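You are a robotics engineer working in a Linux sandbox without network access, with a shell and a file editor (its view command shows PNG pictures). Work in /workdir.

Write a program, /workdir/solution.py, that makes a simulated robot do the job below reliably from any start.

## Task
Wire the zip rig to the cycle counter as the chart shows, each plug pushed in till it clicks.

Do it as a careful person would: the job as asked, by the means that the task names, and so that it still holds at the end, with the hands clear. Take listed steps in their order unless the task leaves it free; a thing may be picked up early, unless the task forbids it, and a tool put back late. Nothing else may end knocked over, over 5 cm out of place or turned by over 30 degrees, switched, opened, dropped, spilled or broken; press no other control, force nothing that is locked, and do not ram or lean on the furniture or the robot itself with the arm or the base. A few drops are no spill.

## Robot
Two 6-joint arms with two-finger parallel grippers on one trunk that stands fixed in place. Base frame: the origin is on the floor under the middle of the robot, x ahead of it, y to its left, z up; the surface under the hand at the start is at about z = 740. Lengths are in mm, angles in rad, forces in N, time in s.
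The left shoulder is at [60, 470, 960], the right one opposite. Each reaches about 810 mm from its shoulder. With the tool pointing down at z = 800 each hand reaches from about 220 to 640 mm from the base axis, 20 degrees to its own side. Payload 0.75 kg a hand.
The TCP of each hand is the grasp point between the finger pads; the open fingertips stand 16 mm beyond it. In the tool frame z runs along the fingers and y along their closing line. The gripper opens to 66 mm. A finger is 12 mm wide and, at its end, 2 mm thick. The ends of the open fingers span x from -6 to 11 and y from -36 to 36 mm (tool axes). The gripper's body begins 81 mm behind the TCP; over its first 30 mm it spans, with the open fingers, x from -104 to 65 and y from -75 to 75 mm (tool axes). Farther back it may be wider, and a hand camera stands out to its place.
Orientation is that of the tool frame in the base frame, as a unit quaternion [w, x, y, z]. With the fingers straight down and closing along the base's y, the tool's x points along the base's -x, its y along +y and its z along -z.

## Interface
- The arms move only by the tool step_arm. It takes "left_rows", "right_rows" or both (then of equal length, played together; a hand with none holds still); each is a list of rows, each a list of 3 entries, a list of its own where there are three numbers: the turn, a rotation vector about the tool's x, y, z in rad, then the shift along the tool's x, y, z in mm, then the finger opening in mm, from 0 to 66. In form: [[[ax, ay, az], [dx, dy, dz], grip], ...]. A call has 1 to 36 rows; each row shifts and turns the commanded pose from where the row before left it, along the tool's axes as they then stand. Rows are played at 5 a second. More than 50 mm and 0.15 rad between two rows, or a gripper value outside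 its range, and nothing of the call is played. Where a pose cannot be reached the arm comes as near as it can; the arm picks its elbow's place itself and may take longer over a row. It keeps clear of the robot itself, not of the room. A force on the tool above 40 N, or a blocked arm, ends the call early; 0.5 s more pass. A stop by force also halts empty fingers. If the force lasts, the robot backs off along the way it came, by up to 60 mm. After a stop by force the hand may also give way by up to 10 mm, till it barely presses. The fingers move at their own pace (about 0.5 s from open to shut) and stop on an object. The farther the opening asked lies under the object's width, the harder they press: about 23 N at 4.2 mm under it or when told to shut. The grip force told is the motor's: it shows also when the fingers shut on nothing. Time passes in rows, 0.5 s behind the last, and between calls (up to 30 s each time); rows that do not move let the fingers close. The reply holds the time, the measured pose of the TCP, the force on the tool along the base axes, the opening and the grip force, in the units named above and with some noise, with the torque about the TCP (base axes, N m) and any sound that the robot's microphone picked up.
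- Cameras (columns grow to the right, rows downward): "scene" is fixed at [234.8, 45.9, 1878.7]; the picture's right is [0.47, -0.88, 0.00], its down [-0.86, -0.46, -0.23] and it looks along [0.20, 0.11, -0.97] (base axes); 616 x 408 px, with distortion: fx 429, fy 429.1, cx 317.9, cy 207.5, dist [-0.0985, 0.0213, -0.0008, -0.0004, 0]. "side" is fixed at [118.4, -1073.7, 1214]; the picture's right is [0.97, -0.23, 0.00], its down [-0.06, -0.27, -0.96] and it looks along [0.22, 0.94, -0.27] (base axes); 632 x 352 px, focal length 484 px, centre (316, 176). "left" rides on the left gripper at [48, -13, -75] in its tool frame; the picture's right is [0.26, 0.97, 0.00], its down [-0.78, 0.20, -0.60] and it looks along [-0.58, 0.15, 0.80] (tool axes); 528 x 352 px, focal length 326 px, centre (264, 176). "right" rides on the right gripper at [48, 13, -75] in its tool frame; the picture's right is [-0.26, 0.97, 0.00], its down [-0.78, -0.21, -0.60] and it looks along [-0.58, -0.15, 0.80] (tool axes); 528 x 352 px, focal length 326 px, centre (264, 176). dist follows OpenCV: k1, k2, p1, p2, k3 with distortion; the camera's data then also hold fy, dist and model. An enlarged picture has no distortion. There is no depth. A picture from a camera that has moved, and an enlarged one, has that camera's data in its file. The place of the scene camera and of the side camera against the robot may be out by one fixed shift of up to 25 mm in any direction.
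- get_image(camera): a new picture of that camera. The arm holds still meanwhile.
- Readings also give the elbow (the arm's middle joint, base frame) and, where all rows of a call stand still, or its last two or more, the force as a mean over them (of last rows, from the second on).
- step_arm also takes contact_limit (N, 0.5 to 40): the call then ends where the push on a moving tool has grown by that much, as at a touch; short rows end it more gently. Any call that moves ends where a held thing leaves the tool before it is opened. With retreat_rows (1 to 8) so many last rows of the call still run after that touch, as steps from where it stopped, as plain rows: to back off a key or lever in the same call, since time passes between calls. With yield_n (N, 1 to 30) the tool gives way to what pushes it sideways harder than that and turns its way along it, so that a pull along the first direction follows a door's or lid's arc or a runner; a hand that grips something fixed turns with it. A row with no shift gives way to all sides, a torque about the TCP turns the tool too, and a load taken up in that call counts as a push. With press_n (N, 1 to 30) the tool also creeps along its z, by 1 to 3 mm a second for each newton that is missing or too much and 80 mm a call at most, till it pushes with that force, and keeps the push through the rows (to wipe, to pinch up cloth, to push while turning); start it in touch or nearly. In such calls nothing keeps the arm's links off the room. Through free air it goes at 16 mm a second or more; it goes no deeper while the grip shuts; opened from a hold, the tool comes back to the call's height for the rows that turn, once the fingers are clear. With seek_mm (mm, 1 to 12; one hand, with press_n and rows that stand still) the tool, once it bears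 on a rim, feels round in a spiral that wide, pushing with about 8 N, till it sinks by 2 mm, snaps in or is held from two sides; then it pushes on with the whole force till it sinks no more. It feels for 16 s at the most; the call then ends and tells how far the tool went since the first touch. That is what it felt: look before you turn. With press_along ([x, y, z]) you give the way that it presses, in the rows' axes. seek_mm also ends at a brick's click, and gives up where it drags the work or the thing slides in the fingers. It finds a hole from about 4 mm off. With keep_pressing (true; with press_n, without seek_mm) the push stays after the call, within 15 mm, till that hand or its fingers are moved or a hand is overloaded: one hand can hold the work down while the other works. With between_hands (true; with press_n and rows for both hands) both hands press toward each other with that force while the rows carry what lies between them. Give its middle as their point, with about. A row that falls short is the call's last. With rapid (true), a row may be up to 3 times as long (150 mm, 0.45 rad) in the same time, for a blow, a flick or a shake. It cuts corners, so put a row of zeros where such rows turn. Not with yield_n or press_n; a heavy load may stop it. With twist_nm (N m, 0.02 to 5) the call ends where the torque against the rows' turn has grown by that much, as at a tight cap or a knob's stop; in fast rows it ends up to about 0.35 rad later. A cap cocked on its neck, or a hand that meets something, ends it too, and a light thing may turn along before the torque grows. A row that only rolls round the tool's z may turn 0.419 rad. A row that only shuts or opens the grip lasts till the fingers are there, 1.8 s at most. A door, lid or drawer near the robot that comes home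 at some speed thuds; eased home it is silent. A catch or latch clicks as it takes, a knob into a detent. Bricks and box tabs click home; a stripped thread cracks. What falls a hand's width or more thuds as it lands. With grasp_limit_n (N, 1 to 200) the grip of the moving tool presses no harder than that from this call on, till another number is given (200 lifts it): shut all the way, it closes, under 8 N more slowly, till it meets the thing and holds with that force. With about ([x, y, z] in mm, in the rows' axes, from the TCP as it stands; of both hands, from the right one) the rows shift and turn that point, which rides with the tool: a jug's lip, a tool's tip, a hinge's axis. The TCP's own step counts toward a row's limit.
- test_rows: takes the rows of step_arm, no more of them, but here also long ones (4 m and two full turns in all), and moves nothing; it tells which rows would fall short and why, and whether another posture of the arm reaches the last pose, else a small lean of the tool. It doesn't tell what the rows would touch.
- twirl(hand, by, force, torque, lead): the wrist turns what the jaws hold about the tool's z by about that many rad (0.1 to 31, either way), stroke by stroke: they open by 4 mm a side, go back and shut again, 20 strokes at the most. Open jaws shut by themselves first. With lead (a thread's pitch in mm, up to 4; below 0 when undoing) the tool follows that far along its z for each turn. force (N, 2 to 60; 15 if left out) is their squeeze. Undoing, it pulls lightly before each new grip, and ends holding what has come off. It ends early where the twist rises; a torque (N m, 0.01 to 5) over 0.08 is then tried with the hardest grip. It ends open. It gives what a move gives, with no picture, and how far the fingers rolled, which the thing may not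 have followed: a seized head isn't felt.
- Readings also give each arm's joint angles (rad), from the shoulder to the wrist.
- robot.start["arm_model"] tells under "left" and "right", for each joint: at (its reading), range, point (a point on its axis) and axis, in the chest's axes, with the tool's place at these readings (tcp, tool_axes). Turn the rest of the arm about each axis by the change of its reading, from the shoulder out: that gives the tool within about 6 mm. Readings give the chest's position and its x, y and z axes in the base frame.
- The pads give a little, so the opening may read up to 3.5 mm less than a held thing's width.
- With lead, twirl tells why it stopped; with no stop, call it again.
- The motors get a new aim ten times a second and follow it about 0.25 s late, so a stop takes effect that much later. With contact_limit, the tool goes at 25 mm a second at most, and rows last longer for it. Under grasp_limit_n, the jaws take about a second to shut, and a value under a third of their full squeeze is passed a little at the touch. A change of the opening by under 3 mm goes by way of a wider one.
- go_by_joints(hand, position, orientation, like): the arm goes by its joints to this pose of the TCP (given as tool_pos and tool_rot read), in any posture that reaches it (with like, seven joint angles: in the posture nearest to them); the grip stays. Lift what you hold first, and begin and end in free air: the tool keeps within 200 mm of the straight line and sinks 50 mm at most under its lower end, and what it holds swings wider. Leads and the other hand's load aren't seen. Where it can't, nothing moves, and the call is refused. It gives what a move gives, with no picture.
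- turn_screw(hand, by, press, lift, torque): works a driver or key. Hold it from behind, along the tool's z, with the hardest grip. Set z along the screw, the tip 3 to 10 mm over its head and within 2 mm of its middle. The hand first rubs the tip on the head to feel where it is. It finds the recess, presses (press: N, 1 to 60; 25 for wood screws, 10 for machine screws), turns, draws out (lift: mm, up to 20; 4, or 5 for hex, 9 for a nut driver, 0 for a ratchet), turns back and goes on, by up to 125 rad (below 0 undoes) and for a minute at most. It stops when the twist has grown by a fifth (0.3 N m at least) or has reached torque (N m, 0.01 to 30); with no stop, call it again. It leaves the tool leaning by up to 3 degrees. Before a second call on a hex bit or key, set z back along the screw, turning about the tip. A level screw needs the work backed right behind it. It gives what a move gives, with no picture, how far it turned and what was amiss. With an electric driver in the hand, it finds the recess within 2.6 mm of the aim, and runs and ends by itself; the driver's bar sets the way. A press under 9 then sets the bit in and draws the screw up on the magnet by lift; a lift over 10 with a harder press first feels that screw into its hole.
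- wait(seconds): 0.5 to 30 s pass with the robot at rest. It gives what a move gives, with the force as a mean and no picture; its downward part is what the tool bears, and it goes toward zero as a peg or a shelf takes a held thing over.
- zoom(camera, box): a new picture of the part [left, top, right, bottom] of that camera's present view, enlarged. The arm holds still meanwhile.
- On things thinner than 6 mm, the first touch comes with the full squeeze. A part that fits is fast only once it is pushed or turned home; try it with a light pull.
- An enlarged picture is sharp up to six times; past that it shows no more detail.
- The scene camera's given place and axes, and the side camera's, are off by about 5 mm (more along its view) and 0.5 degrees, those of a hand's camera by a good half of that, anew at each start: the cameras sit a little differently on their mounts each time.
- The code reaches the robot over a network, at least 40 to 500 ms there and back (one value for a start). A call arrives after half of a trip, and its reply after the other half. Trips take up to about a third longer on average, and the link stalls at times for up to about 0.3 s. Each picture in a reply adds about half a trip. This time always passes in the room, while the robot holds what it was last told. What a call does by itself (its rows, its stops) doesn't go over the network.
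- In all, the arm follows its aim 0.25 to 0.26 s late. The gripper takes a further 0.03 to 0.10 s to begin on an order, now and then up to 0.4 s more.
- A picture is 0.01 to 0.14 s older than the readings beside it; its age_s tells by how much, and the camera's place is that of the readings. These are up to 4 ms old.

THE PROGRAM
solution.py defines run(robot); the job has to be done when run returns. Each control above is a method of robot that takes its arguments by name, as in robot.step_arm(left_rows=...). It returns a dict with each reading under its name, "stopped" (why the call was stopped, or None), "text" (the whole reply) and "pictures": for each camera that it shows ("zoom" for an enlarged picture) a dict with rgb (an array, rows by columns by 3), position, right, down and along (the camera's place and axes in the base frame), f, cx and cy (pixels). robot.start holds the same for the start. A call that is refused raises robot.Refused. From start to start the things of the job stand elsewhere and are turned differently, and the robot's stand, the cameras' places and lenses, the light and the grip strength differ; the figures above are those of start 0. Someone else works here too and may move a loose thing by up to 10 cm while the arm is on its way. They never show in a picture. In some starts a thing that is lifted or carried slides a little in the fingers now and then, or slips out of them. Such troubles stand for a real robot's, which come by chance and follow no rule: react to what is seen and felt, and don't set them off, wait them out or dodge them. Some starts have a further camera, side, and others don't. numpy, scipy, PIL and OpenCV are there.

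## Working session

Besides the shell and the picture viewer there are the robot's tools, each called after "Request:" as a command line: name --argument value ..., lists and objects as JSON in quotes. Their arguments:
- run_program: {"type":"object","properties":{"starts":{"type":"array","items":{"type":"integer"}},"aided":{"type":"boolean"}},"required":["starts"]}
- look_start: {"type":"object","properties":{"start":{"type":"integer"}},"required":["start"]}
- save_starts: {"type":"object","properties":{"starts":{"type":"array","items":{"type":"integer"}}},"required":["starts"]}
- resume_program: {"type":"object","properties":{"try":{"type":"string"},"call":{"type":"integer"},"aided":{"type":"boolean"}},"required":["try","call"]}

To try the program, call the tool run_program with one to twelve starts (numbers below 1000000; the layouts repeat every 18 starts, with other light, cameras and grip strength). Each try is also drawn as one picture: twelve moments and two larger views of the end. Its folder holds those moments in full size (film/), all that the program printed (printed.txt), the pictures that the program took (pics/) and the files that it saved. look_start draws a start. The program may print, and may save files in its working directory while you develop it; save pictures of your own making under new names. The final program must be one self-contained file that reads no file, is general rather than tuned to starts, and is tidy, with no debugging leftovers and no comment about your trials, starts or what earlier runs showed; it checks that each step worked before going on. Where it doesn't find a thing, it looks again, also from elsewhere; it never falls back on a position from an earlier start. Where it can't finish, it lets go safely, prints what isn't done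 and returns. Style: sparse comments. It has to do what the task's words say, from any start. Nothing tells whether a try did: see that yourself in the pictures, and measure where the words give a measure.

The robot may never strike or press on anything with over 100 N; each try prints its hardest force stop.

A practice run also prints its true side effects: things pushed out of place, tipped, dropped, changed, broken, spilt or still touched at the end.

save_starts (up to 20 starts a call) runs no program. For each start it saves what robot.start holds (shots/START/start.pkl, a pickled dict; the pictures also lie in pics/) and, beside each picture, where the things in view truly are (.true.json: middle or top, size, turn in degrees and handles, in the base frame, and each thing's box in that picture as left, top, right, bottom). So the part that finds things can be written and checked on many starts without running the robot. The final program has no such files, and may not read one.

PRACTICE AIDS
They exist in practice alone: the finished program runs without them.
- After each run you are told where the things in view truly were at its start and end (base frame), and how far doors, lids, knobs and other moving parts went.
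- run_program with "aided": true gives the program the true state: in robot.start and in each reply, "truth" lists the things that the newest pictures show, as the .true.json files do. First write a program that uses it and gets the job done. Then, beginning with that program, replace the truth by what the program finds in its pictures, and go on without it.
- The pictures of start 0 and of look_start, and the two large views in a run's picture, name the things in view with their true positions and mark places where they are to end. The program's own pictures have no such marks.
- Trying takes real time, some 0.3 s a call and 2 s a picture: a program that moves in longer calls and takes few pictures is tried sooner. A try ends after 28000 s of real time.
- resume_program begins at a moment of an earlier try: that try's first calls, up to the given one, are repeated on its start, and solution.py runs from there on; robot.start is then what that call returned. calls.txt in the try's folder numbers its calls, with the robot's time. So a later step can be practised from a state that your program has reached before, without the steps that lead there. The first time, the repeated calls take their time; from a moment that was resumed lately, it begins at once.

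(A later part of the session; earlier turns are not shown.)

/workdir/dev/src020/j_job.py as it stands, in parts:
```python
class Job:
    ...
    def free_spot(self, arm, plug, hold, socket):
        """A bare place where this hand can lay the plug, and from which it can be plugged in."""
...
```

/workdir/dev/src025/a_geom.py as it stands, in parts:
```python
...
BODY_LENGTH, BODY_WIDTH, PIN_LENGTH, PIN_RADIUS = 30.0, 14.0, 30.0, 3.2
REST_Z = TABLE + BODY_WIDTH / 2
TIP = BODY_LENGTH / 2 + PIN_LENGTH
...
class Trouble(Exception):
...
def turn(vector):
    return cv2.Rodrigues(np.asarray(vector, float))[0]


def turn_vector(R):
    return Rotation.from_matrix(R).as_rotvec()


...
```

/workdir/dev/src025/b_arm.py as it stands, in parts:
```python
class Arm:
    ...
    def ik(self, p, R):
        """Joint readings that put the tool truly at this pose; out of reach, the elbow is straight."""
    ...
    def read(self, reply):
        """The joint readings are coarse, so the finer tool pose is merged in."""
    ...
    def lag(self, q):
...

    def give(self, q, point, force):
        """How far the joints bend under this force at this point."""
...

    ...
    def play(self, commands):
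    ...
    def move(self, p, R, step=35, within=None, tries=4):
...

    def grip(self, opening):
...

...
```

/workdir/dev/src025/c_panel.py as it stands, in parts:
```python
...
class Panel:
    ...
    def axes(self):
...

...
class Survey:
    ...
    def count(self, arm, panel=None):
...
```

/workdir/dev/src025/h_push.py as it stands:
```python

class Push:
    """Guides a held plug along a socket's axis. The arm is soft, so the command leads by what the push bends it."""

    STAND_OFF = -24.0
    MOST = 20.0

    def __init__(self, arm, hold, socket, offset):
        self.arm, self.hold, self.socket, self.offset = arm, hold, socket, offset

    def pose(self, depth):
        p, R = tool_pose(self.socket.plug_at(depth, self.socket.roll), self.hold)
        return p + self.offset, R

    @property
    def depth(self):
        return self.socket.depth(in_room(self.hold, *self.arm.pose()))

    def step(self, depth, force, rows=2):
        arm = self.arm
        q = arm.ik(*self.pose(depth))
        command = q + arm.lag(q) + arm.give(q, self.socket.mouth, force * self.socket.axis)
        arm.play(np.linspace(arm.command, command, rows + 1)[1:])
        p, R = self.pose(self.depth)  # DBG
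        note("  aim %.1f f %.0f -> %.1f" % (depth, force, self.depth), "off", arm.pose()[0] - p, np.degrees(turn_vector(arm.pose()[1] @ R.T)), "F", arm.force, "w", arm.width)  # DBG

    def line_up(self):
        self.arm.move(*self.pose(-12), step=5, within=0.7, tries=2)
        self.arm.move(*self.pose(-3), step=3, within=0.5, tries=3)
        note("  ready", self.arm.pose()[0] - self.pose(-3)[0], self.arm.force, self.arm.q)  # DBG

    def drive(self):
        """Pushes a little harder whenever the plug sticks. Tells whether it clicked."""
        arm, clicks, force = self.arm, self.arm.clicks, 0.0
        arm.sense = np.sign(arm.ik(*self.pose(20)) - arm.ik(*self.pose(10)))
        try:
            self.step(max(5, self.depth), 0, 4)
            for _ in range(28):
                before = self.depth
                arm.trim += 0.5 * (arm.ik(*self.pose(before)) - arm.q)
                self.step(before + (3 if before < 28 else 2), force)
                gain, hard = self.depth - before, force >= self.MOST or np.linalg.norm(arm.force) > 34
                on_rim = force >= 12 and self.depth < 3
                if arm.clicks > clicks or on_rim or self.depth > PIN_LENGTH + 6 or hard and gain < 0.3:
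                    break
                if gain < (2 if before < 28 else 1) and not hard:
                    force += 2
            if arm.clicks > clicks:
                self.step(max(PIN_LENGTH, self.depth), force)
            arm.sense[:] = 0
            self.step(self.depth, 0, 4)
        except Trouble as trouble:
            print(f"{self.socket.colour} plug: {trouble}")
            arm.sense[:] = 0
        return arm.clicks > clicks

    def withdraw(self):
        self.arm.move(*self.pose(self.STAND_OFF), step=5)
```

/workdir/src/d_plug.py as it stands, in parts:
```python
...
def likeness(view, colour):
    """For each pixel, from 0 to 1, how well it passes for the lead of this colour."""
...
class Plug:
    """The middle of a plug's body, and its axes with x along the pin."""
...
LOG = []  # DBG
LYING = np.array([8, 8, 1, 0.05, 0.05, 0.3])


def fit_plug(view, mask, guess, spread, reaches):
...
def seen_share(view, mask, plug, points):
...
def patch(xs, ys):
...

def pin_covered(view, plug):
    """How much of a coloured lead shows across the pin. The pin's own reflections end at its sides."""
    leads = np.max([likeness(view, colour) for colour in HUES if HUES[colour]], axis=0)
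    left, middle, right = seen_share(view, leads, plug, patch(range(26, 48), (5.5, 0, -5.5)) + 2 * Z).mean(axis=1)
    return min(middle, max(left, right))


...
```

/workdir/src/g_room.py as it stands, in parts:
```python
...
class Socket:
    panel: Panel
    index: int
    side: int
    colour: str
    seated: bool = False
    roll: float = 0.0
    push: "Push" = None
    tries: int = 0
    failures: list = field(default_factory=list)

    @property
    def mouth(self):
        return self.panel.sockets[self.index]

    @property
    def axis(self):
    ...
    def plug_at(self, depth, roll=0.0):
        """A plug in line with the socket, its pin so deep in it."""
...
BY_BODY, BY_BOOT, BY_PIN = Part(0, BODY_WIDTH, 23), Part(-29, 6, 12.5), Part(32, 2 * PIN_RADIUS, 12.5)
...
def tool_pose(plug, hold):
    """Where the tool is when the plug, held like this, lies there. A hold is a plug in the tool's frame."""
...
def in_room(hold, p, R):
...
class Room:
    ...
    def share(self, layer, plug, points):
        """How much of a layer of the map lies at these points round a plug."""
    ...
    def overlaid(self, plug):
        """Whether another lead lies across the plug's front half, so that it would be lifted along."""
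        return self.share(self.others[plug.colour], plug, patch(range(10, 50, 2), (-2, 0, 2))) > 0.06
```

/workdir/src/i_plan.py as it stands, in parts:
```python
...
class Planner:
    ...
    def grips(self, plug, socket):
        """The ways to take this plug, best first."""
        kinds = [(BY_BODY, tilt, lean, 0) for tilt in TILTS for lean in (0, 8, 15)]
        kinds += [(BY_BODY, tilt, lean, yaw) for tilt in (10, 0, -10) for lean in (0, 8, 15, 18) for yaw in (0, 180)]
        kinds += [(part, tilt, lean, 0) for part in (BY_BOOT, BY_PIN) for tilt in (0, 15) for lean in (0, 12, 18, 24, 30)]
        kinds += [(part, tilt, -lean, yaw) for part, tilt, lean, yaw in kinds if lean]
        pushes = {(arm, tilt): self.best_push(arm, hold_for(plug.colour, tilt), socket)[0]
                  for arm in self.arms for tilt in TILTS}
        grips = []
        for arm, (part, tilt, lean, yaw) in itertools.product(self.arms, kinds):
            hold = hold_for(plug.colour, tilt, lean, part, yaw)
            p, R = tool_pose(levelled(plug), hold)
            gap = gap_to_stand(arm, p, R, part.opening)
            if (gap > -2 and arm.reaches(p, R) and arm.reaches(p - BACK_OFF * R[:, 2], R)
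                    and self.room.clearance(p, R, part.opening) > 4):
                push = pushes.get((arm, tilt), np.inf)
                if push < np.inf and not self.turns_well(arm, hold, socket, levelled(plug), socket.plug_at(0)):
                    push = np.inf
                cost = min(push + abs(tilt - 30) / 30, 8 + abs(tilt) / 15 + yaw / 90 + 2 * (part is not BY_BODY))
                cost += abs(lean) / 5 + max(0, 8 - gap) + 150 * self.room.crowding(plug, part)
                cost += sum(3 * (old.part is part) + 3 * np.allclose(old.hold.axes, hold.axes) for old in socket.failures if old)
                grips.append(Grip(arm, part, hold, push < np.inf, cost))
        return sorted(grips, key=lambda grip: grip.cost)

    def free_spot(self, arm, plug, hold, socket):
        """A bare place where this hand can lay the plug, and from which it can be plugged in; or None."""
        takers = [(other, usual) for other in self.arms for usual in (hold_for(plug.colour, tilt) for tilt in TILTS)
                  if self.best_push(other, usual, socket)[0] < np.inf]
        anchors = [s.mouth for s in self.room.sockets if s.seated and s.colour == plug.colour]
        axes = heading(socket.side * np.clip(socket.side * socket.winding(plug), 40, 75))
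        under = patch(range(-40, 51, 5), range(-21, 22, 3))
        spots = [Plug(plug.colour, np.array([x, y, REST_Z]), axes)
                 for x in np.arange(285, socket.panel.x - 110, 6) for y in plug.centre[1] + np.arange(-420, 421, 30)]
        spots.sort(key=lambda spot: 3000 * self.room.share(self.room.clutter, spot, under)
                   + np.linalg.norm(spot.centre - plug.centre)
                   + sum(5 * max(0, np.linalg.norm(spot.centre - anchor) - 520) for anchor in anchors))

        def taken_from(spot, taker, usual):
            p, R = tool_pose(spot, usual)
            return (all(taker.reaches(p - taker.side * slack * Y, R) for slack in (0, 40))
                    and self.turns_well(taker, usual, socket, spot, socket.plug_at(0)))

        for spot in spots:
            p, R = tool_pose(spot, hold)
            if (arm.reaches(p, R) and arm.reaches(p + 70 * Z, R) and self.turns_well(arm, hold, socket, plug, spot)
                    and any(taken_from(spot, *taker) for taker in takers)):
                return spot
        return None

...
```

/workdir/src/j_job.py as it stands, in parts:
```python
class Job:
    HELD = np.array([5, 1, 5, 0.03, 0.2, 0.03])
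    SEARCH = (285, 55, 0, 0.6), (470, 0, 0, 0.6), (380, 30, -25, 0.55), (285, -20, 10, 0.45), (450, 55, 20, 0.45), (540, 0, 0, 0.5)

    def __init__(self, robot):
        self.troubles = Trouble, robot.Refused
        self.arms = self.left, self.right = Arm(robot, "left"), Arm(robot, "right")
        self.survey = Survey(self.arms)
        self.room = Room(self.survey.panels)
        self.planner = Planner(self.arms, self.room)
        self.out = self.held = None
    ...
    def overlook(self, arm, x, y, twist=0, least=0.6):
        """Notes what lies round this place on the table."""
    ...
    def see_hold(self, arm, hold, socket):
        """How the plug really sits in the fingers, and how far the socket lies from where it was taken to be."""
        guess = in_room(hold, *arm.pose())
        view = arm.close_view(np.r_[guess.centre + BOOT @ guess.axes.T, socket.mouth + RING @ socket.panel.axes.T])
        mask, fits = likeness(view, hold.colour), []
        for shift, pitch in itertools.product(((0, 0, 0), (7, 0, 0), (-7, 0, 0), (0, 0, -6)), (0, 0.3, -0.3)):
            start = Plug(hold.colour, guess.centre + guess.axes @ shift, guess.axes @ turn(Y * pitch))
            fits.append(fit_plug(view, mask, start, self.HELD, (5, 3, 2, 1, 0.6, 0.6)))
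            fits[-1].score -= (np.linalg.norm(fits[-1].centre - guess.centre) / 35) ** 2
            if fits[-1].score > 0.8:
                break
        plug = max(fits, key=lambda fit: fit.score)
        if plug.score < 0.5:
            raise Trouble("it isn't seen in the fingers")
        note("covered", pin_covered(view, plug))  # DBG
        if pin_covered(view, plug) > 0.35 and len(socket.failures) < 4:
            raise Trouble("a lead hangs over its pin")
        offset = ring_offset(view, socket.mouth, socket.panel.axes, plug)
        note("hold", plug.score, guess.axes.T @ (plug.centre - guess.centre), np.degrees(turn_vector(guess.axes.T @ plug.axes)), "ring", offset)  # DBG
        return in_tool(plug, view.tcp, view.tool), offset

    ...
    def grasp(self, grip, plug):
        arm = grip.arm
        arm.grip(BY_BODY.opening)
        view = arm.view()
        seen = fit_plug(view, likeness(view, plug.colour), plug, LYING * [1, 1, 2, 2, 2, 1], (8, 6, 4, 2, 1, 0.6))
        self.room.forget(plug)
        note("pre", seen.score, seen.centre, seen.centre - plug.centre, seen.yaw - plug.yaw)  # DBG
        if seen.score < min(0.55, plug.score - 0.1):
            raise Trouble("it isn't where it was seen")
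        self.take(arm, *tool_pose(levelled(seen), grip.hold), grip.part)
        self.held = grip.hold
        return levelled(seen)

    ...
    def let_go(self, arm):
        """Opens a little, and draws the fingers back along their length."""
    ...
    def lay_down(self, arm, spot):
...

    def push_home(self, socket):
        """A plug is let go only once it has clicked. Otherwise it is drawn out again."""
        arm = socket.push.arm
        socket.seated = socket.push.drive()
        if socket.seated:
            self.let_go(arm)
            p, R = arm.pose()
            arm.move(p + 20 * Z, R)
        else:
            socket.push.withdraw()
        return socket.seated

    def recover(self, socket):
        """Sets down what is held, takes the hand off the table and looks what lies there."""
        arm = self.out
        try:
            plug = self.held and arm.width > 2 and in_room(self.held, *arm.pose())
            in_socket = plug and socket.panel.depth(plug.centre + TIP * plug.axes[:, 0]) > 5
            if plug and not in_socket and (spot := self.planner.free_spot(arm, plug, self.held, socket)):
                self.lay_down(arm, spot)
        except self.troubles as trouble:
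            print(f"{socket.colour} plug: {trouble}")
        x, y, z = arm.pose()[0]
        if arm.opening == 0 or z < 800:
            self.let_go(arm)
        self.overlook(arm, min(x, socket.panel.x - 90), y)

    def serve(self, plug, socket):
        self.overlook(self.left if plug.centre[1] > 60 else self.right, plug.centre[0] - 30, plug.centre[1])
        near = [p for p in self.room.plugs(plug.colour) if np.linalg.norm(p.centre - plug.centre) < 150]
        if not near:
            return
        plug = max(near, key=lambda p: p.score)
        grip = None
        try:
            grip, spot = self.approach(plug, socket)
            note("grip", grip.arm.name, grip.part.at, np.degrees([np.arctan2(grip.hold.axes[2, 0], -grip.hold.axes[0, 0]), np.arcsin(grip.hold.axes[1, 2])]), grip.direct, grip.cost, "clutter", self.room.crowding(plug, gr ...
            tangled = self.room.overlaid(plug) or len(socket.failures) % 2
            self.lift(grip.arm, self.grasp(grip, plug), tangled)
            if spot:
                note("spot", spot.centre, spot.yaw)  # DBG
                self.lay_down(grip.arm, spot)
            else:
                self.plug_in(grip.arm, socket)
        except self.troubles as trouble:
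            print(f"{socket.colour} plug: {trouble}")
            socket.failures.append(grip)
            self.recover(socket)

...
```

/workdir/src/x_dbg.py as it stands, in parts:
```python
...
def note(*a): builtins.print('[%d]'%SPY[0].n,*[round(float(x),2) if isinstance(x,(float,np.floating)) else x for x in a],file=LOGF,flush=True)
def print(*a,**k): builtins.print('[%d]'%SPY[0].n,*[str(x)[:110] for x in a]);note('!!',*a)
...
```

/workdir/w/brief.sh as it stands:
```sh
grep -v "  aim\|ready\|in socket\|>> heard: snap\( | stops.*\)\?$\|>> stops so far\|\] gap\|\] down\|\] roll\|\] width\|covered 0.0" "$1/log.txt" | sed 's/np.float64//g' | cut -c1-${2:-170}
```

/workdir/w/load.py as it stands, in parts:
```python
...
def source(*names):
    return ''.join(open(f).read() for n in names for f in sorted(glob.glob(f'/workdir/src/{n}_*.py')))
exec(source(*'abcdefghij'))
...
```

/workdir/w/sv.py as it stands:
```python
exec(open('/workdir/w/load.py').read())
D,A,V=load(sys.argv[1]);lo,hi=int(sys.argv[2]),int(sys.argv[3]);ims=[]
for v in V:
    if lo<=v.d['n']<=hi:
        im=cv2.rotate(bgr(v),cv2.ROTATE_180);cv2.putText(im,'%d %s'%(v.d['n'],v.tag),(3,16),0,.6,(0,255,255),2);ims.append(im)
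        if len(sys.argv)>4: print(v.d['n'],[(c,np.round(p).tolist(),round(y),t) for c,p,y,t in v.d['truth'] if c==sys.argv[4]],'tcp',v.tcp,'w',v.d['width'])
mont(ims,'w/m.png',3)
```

View /workdir/w/m.png

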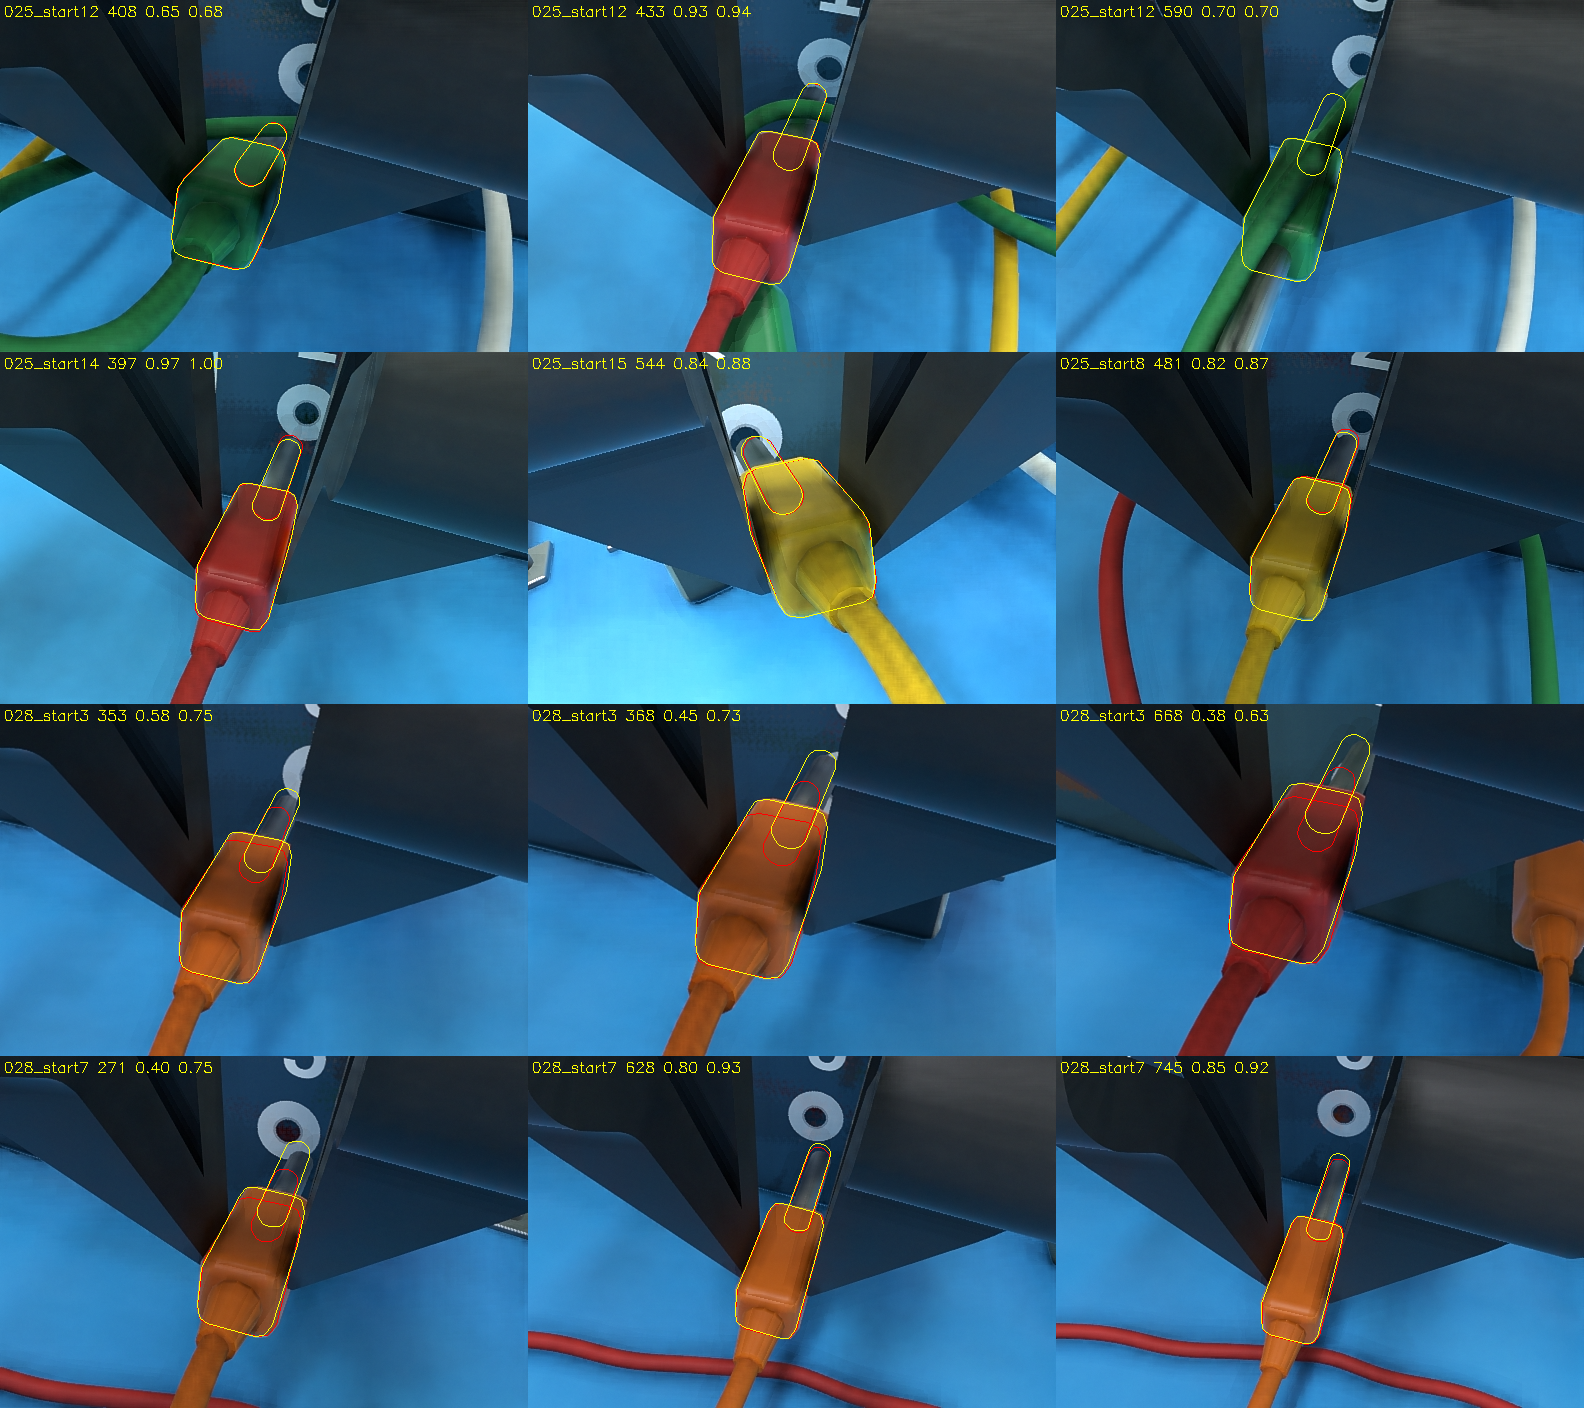

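```bash
cd /workdir && cat > w/ed.py <<'EOF'
def sub(path, old, new):
    s=open(path).read()
    assert s.count(old)==1,(path,old[:60],s.count(old))
    open(path,'w').write(s.replace(old,new))
def between(path,a,b,new):
    s=open(path).read()
    i=s.index(a);j=s.index(b,i) if b else len(s)
    open(path,'w').write(s[:i]+new+s[j:])
a,b,c,d,e,g,h,p,j,x=['/workdir/src/'+n+'.py' for n in 'a_geom b_arm c_panel d_plug e_chart g_room h_push i_plan j_job x_dbg'.split()]
EOF
python3 - <<'EOF'
exec(open('/workdir/w/ed.py').read())
sub(d,'''def pin_covered(view, plug):''','''def fit_held(view, guess):
    """A plug between the fingers, which may have slid or tipped from the guess."""
    mask, fits = likeness(view, guess.colour), []
    for shift, pitch in itertools.product(((0, 0, 0), (7, 0, 0), (-7, 0, 0), (0, 0, -6)), (0, 0.3, -0.3)):
        start = Plug(guess.colour, guess.centre + guess.axes @ shift, guess.axes @ turn(Y * pitch))
        fit = fit_plug(view, mask, start, HELD, (5, 3, 2, 1, 0.6, 0.6))
        left_out = seen_share(view, mask, fit, patch((17, 18, 19), (-5, -4, 4, 5)) + 6 * Z).mean()
        fit.score -= 0.4 * left_out + (np.linalg.norm(fit.centre - guess.centre) / 35) ** 2
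        fits.append(fit)
    return max(fits, key=lambda fit: fit.score)


def pin_covered(view, plug):''')
sub(d,'''LYING = np.array([8, 8, 1, 0.05, 0.05, 0.3])
''','''LYING = np.array([8, 8, 1, 0.05, 0.05, 0.3])  # how freely a fit may shift and turn the plug
HELD = np.array([5, 1, 5, 0.03, 0.2, 0.03])
''')
sub(j,'''    HELD = np.array([5, 1, 5, 0.03, 0.2, 0.03])
''','')
between(j,"        mask, fits = likeness(view, hold.colour), []","        if plug.score < 0.5:","        plug = fit_held(view, guess)\n")
sub(j,"        if plug.score < 0.5:","        if plug.score < 0.45:")
sub(j,"        if seen.score < min(0.55, plug.score - 0.1):","        if seen.score < (min(0.55, plug.score - 0.1) if grip.part is BY_BODY else 0.55):")
sub(p,'''        kinds += [(part, tilt, lean, 0) for part in (BY_BOOT, BY_PIN) for tilt in (0, 15) for lean in (0, 12, 18, 24, 30)]
''','''        if plug.score > 0.6:  # the width between the fingers doesn't tell these parts from a cable
            kinds += [(part, tilt, lean, 0) for part in (BY_BOOT, BY_PIN) for tilt in (0, 15) for lean in (0, 12, 18, 24, 30)]
''')
sub(p,"np.array([x, y, REST_Z]), axes)","np.array([x, y, REST_Z]), axes, score=0.7)")
between(g,"        return self.share(self.others[plug.colour], plug, patch(range(10, 50, 2), (-2, 0, 2)))",None,
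'''        return all(self.share(self.others[plug.colour], plug, patch(range(10, 52, 2), (y,))) > 0.06 for y in (-11, 11))
''')
between(h,"class Push:",None,'''class Push:
    """Guides a held plug along a socket's axis. The arm is soft, so the command leads by what the push bends it."""

    STAND_OFF = -24.0
    ENTERED = 6.0
    MOST = 20.0

    def __init__(self, arm, hold, socket, offset):
        self.arm, self.hold, self.socket = arm, hold, socket
        self.offset = offset + [0, 0.8 * arm.side, -0.3]  # a push bends the arm inward

    def pose(self, depth):
        p, R = tool_pose(self.socket.plug_at(depth, self.socket.roll), self.hold)
        return p + self.offset, R

    @property
    def depth(self):
        return self.socket.depth(in_room(self.hold, *self.arm.pose()))

    def face(self, way):
        """Sets the arm's friction for going in (1), staying (0) or coming out (-1)."""
        self.arm.sense = way * np.sign(self.arm.ik(*self.pose(20)) - self.arm.ik(*self.pose(10)))

    def step(self, depth, force, rows=2):
        arm = self.arm
        q = arm.ik(*self.pose(depth))
        command = q + arm.lag(q) + arm.give(q, self.socket.mouth, force * self.socket.axis)
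        arm.play(np.linspace(arm.command, command, rows + 1)[1:])
        p, R = self.pose(self.depth)  # DBG
        note("  aim %.1f f %.0f -> %.1f" % (depth, force, self.depth), "off", arm.pose()[0] - p, np.degrees(turn_vector(arm.pose()[1] @ R.T)), "F", arm.force, "w", arm.width)  # DBG

    def line_up(self):
        self.arm.move(*self.pose(-12), step=5, within=0.7, tries=2)
        self.arm.move(*self.pose(-3), step=3, within=0.5, tries=3)
        note("  ready", self.arm.pose()[0] - self.pose(-3)[0], self.arm.force, self.arm.q)  # DBG

    def enter(self):
        """Gets the pin past the rim, steering against any sideways drift. Tells whether it is in."""
        arm, trim = self.arm, self.arm.trim.copy()
        self.step(max(5, self.depth), 0, 4)
        for force in range(0, 13, 2):
            if self.depth < self.ENTERED:
                arm.trim += 0.5 * (arm.ik(*self.pose(self.depth)) - arm.q)
                self.step(self.depth + 3, force)
        arm.trim = trim
        return self.depth >= self.ENTERED

    def drive(self):
        """Pushes a little harder whenever the plug sticks. Tells whether it clicked."""
        arm, clicks, force = self.arm, self.arm.clicks, 2.0
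        try:
            self.face(1)
            for _ in range(24 if self.enter() else 0):
                before = self.depth
                self.step(before + (3 if before < 28 else 2), force)
                gain, hard = self.depth - before, force >= self.MOST or np.linalg.norm(arm.force) > 33
                if arm.clicks > clicks or self.depth > PIN_LENGTH + 6 or hard and gain < 0.3:
                    break
                if gain < (2 if before < 28 else 1) and not hard:
                    force += 2
            if arm.clicks > clicks and self.depth < PIN_LENGTH + 0.5:
                self.step(PIN_LENGTH + 0.5, force)
            self.face(0)
            self.step(self.depth, 0, 4)
        except Trouble as trouble:
            print(f"{self.socket.colour} plug: {trouble}")
            self.face(0)
        return arm.clicks > clicks

    def withdraw(self):
        force = 0.0
        self.face(-1)
        for _ in range(24):
            before = self.depth
            if before < self.ENTERED:
                return self.arm.move(*self.pose(self.STAND_OFF), step=5)
            self.step(before - 3, -force)
            if before - self.depth < 2 and np.linalg.norm(self.arm.force) > 33:
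                break
            force = np.clip(force + (2 if before - self.depth < 2 else -2), 0, self.MOST)
        self.face(0)
        self.step(self.depth, 0, 4)
        raise Trouble("it sticks in the socket")
''')
between(j,"    def push_home","    def recover",'''    def push_home(self, socket):
        """A plug is let go only once it has clicked. Otherwise it is drawn out again."""
        push, arm = socket.push, socket.push.arm
        socket.seated = push.drive() or push.depth > 12 and arm.width > 2 and push.drive()
        if socket.seated:
            self.let_go(arm)
            p, R = arm.pose()
            arm.move(p + 20 * Z, R)
        else:
            push.withdraw()
        return socket.seated

''')
between(j,"    def recover","    def serve",'''    def recover(self, socket):
        """Sets down what is held, takes the hand off the table and looks what lies there."""
        arm = self.out
        plug = self.held and in_room(self.held, *arm.pose())
        socket.doubtful = bool(plug) and socket.panel.depth(plug.centre + TIP * plug.axes[:, 0]) > Push.ENTERED
        try:
            if plug and arm.width > 2 and not socket.doubtful:
                if spot := self.planner.free_spot(arm, plug, self.held, socket):
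                    self.lay_down(arm, spot)
        except self.troubles as trouble:
            print(f"{socket.colour} plug: {trouble}")
        x, y, z = arm.pose()[0]
        if arm.opening == 0 or z < 800:
            self.let_go(arm)
        self.overlook(arm, min(x, socket.panel.x - 90), y)

''')
sub(g,'''    seated: bool = False
''','''    seated: bool = False
    doubtful: bool = False
''')
EOF
sed -n '/    def serve/,/    def work/p' src/j_job.py; sh w/brief.sh runs/026_start10 160 | sed -n 4,200p | grep -v "slide\|covered"
```

```text
    def serve(self, plug, socket):
        self.overlook(self.left if plug.centre[1] > 60 else self.right, plug.centre[0] - 30, plug.centre[1])
        near = [p for p in self.room.plugs(plug.colour) if np.linalg.norm(p.centre - plug.centre) < 150]
        if not near:
            return
        plug = max(near, key=lambda p: p.score)
        grip = None
        try:
            grip, spot = self.approach(plug, socket)
            note("grip", grip.arm.name, grip.part.at, np.degrees([np.arctan2(grip.hold.axes[2, 0], -grip.hold.axes[0, 0]), np.arcsin(grip.hold.axes[1, 2])]), grip.direct, grip.cost, "clutter", self.room.crowding(plug, grip.part), self.room.overlaid(plug))  # DBG
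            tangled = self.room.overlaid(plug) or len(socket.failures) % 2
            self.lift(grip.arm, self.grasp(grip, plug), tangled)
            if spot:
                note("spot", spot.centre, spot.yaw)  # DBG
                self.lay_down(grip.arm, spot)
            else:
                self.plug_in(grip.arm, socket)
        except self.troubles as trouble:
            print(f"{socket.colour} plug: {trouble}")
            socket.failures.append(grip)
            self.recover(socket)

    # The job

    def wire(self):
        search = self.sweep(*self.SEARCH)
        while self.room.open_sockets():
            if pair := self.planner.choose(self.out):
                plug, socket = pair
                socket.tries += 1
                note("==", socket.index, socket.colour, plug.centre, round(plug.yaw), socket.mouth)  # DBG
                try:
                    self.serve(plug, socket)
                except self.troubles as trouble:
                    print(f"{socket.colour} plug: {trouble}")
                if socket.seated:
                    search = self.sweep(*self.SEARCH)
                elif socket.tries in (4, 7):
                    for place in self.sweep((350, 0, 15, 0.6)):
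                        self.overlook(*place)
            elif place := next(search, None):
                self.overlook(*place)
            else:
                break

    def inspect(self):
        """Looks over both boxes, and closely at any socket that doesn't show as it should."""
        for arm, panel in zip(self.arms, self.room.panels):
            view = self.visit(arm, [arm.viewpoint(panel.middle - 20 * X, distance, -inward * arm.side, 50)
                                    for inward in (0, 20, 35) for distance in (260, 300)])
            for socket in self.room.sockets:
                if view and socket.panel is panel and socket.push:
                    plug = socket.find_plug(view)
                    if not (socket.seated and plug and socket.depth(plug) > 26.5):
                        try:
                            self.revisit(socket)
                        except self.troubles as trouble:
                            print(f"{socket.colour} plug: {trouble}")
                            self.recover(socket)

    def revisit(self, socket):
        """A plug that sticks in its socket but isn't home is taken and pushed again."""
        push, arm = socket.push, socket.push.arm
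        p, R = push.pose(PIN_LENGTH)
        note("revisit", socket.index, socket.colour)  # DBG
        self.use(arm)
        arm.grip(BY_BODY.opening)
        self.travel(arm, p - BACK_OFF * R[:, 2], R)
        plug = socket.find_plug(arm.view())
        socket.seated = bool(plug) and socket.depth(plug) > (26.5 if socket.seated else 28)
        if plug and not socket.seated:
            self.take(arm, *push.pose(socket.depth(plug)), BY_BODY)
            self.held = push.hold
            if not self.push_home(socket):
                self.plug_in(arm, socket)

    def work(self):
[100] [('white', [283.0, -153.0, 747.0], -107, (1.0)), ('yellow', [219.0, -104.0, 747.0], -93, (1.0)), ('orange', [434.0, -191.0, 747.0], -91, (0.94)), ('green'
[100] == 4 orange [415.3 453.4 746.6] 91 [514.2 195.1 780. ]
[106] grip left 0 [30.  0.] True 1.04 clutter 0 True
[107] pre 1.0 [418.5 456.3 746. ] [ 1.4  2.9 -0.8] 0.55
[115] hold 1.0 [ 1.1 -0.8 -1.6] [-0.5 -1.8  0.7] ring [ 0.  -0.8 -0.4]
[139] == 3 white [300.8 484.9 746.8] 90 [514.1 240.1 780. ]
[146] grip left 0 [30.  0.] True 0.88 clutter 0 False
[147] pre 0.94 [301.6 486.1 745.9] [ 1.4  1.6 -0.8] 0.95
[154] hold 0.97 [ 0.  -0.9 -1.5] [0.1 0.9 0.5] ring [ 0.  -0.6 -0.6]
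[177] == 2 green [283.3 320.  747. ] 123 [514.  285.1 780. ]
[184] grip left 0 [22.  0.] True 1.1 clutter 0 True
[185] pre 1.0 [252.3 317.4 745.8] [ 1.1  1.5 -1.1] -0.24
[193] hold 0.98 [ 0.1 -0.5 -1.2] [-0.2  1.6  0.7] ring [ 0.   0.2 -0.8]
[218] == 0 red [339.6 495.5 746.6] 88 [513.7 375.1 780. ]
[225] grip left 0 [22.  0.] True 1.46 clutter 0 True
[226] pre 1.0 [341.  498.7 745.3] [ 1.9  3.2 -1.4] 0.5
[234] hold 0.98 [-0.3 -0.7 -1.6] [-1.1 -0.6  1.3] ring [ 0.   0.6 -1.3]
[254] == 1 white [ 283.1 -152.7  746.7] -107 [519.2  19.1 780. ]
[265] grip left 0 [30.  0.] True 1.77 clutter 0 False
[266] pre 0.75 [ 281.2 -149.   747.8] [-2.3 -3.   1. ] -0.58
[275] hold 0.95 [-1.2 -0.6 -1.8] [ 0.3 -1.8 -0.1] ring [ 0.   0.2 -0.8]
[295] == 2 red [ 338.5 -184.9  746.6] -94 [519.5 -25.9 780. ]
[304] grip right 0 [30.  0.] True 1.65 clutter 0 True
[305] pre 0.89 [ 337.5 -186.   746.8] [-0.7 -1.6  0.1] -0.56
[308] !! red plug: the fingers didn't get down beside it
[313] == 0 yellow [ 216.8 -104.6  746.8] -97 [518.9  64.1 780. ]
[319] grip right 0 [22. -8.] True 4.72 clutter 0 True
[320] pre 0.99 [ 218.6 -105.   747.4] [-0.  -0.4  0.6] 0.08
[328] hold 0.95 [-0.1 -0.5 -1.1] [ 0.  -0.2  0.2] ring [0.  0.  0.1]
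[352] == 3 orange [ 437.8 -285.1  746.8] -103 [519.9 -70.9 780. ]
[359] grip right 0 [30.  0.] True 1.47 clutter 0 True
[360] pre 0.94 [ 436.6 -285.6  747. ] [-0.7 -1.5  0.3] -0.68
[369] hold 0.94 [-1.1 -0.8 -0.1] [ 0.5 -0.6 -0.4] ring [ 0.  -0.2  0. ]
[391] == 4 green [ 315.3 -181.1  746.8] -116 [ 520.2 -115.9  780. ]
[398] grip right 0 [30.  0.] True 1.31 clutter 0 True
[399] pre 0.86 [ 315.6 -182.5  748. ] [-1.  -0.4  1.3] 0.6
[403] !! green plug: the fingers didn't get down beside it
[408] == 4 green [ 315.9 -181.9  746.7] -118 [ 520.2 -115.9  780. ]
[414] grip right 0 [38.  0.] True 4.48 clutter 0 True
[415] pre 0.81 [ 314.9 -183.7  747.7] [-1.4 -1.2  1. ] -0.02
[419] !! green plug: the fingers didn't get down beside it
[424] == 4 green [ 316.3 -182.1  746.7] -118 [ 520.2 -115.9  780. ]
[430] grip right 0 [22.  0.] True 7.66 clutter 0 True
[431] pre 0.9 [ 314.9 -183.2  747. ] [-1.6 -1.   0.2] -0.15
[433] !! green plug: the fingers didn't get down beside it
[438] == 1 yellow [242.3 538.8 746.7] 87 [513.9 330.1 780. ]
[447] grip left 0 [22. 15.] True 3.98 clutter 0 False
[448] pre 0.2 [239.3 549.  747.2] [-2.9 10.2  0.6] 11.11
[448] !! yellow plug: it isn't where it was seen
[453] == 1 yellow [245.6 585.9 746.7] 86 [513.9 330.1 780. ]
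[459] grip left 0 [30. 15.] True 7.22 clutter 0 True
[460] pre 0.7 [245.  590.6 743.5] [-0.3  4.7 -3.2] 2.46
[468] hold 0.89 [-1.8 -0.8  1.7] [ 0.3 -2.1  1.3] ring [ 0.  -0.2 -1.4]
[492] == 4 green [ 316.1 -182.3  746.7] -118 [ 520.2 -115.9  780. ]
[501] grip right -29 [0. 0.] False 10.0 clutter 0 True
[503] pre 0.94 [ 315.1 -183.1  747. ] [-1.2 -0.8  0.3] -0.43
[509] spot [ 381.  -182.4  747. ] -75.0
[513] laid [ 3.1 -2.5  1.8] 4.7 [1.3 1.  4.3]
[549] == 2 red [ 350.7 -159.9  746.7] -92 [519.5 -25.9 780. ]
[557] grip right 0 [38.  0.] True 4.8 clutter 0 True
[558] pre 0.82 [ 350.4 -160.2  747.2] [-0.5 -0.7  0.5] -0.66
[567] hold 0.71 [-1.  -0.6 -0.2] [-0.5  0.3 -1. ] ring [ 0.  -0.   0.1]
[588] == 4 green [ 371.  -185.3  746.8] -108 [ 520.2 -115.9  780. ]
[595] grip right -29 [0. 0.] False 10.0 clutter 0 True
[597] pre 0.94 [ 370.7 -185.8  747.5] [-0.6 -1.   0.6] -0.24
[603] spot [ 321.  -184.8  747. ] -75.0
[607] laid [ 0.2 -0.5  1.9] 4.5 [2.9 0.7 3.7]
[609] == 4 green [ 321.  -184.8  747. ] -75 [ 520.2 -115.9  780. ]
[616] grip right 0 [30. -8.] True 11.91 clutter 0 True
[617] pre 0.81 [ 298.3 -181.   746.5] [-2.3 -1.5 -0.4] -0.27
[625] hold 0.88 [-2.6 -0.5  0.1] [ 0.8  0.3 -0.9] ring [0.  0.1 0.3]
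[662] !! All ten plugs are home.
[662] !! seated [True, True, True, True, True, True, True, True, True, True] cpu 28.02
```

```bash
cd /workdir && grep "\] down" runs/026_start10/log.txt | cut -c1-100; python3 w/sv.py 026_start10 303 432; cat runs/02[56]*/printed.txt runs/026*/log.txt | grep "\] down" | sed 's/[][]/ /g' | awk '{d=sqrt($3*$3+$4*$4+$5*$5); h[int(d)]++} END{for(k=0;k<25;k++) if(h[k]) printf "%d:%d ",k,h[k]; print ""}'
```

```text
[109] down [ 1.1 -1.4 -1.1] [ 1.6 -3.5  6.4]
[149] down [ 0.7 -0.6 -0.1] [ 1.  -3.3  5.4]
[187] down [ 0.7 -0.6  0.4] [ 0.5 -2.3  7.2]
[228] down [ 0.3 -0.  -1. ] [ 1.2 -1.2  4.7]
[270] down [-0.4  1.7 -1.6] [-7.1 18.3  3. ]
[308] down [  0.3   1.1 -14.8] [ 3.5  7.7 16.9]
[322] down [ 0.3  0.7 -2.2] [0.4 3.3 4.3]
[363] down [ 0.5  0.5 -1.2] [0.8 1.2 3. ]
[403] down [ -0.   -0.5 -13.3] [ 4.4  7.9 18.1]
[419] down [ -1.3  -0.2 -14.7] [1.7 4.5 7.1]
[433] down [ 0.3 -1.4 -8.5] [-3.3 -1.  15.8]
[462] down [-0.  -0.8 -1.3] [ 2.1 -5.3 12.4]
[506] down [ 0.7  0.3 -1.6] [0.4 0.9 6.1]
[561] down [-0.2  0.4 -0.9] [ 6.7 12.1 -5.9]
[600] down [-0.3  0.9 -0.6] [2.  2.8 3.8]
[619] down [-0.4  0.  -1.3] [2.3 1.1 2.8]
0:69 1:89 2:32 3:9 4:5 8:2 10:2 11:1 13:1 14:2 
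```

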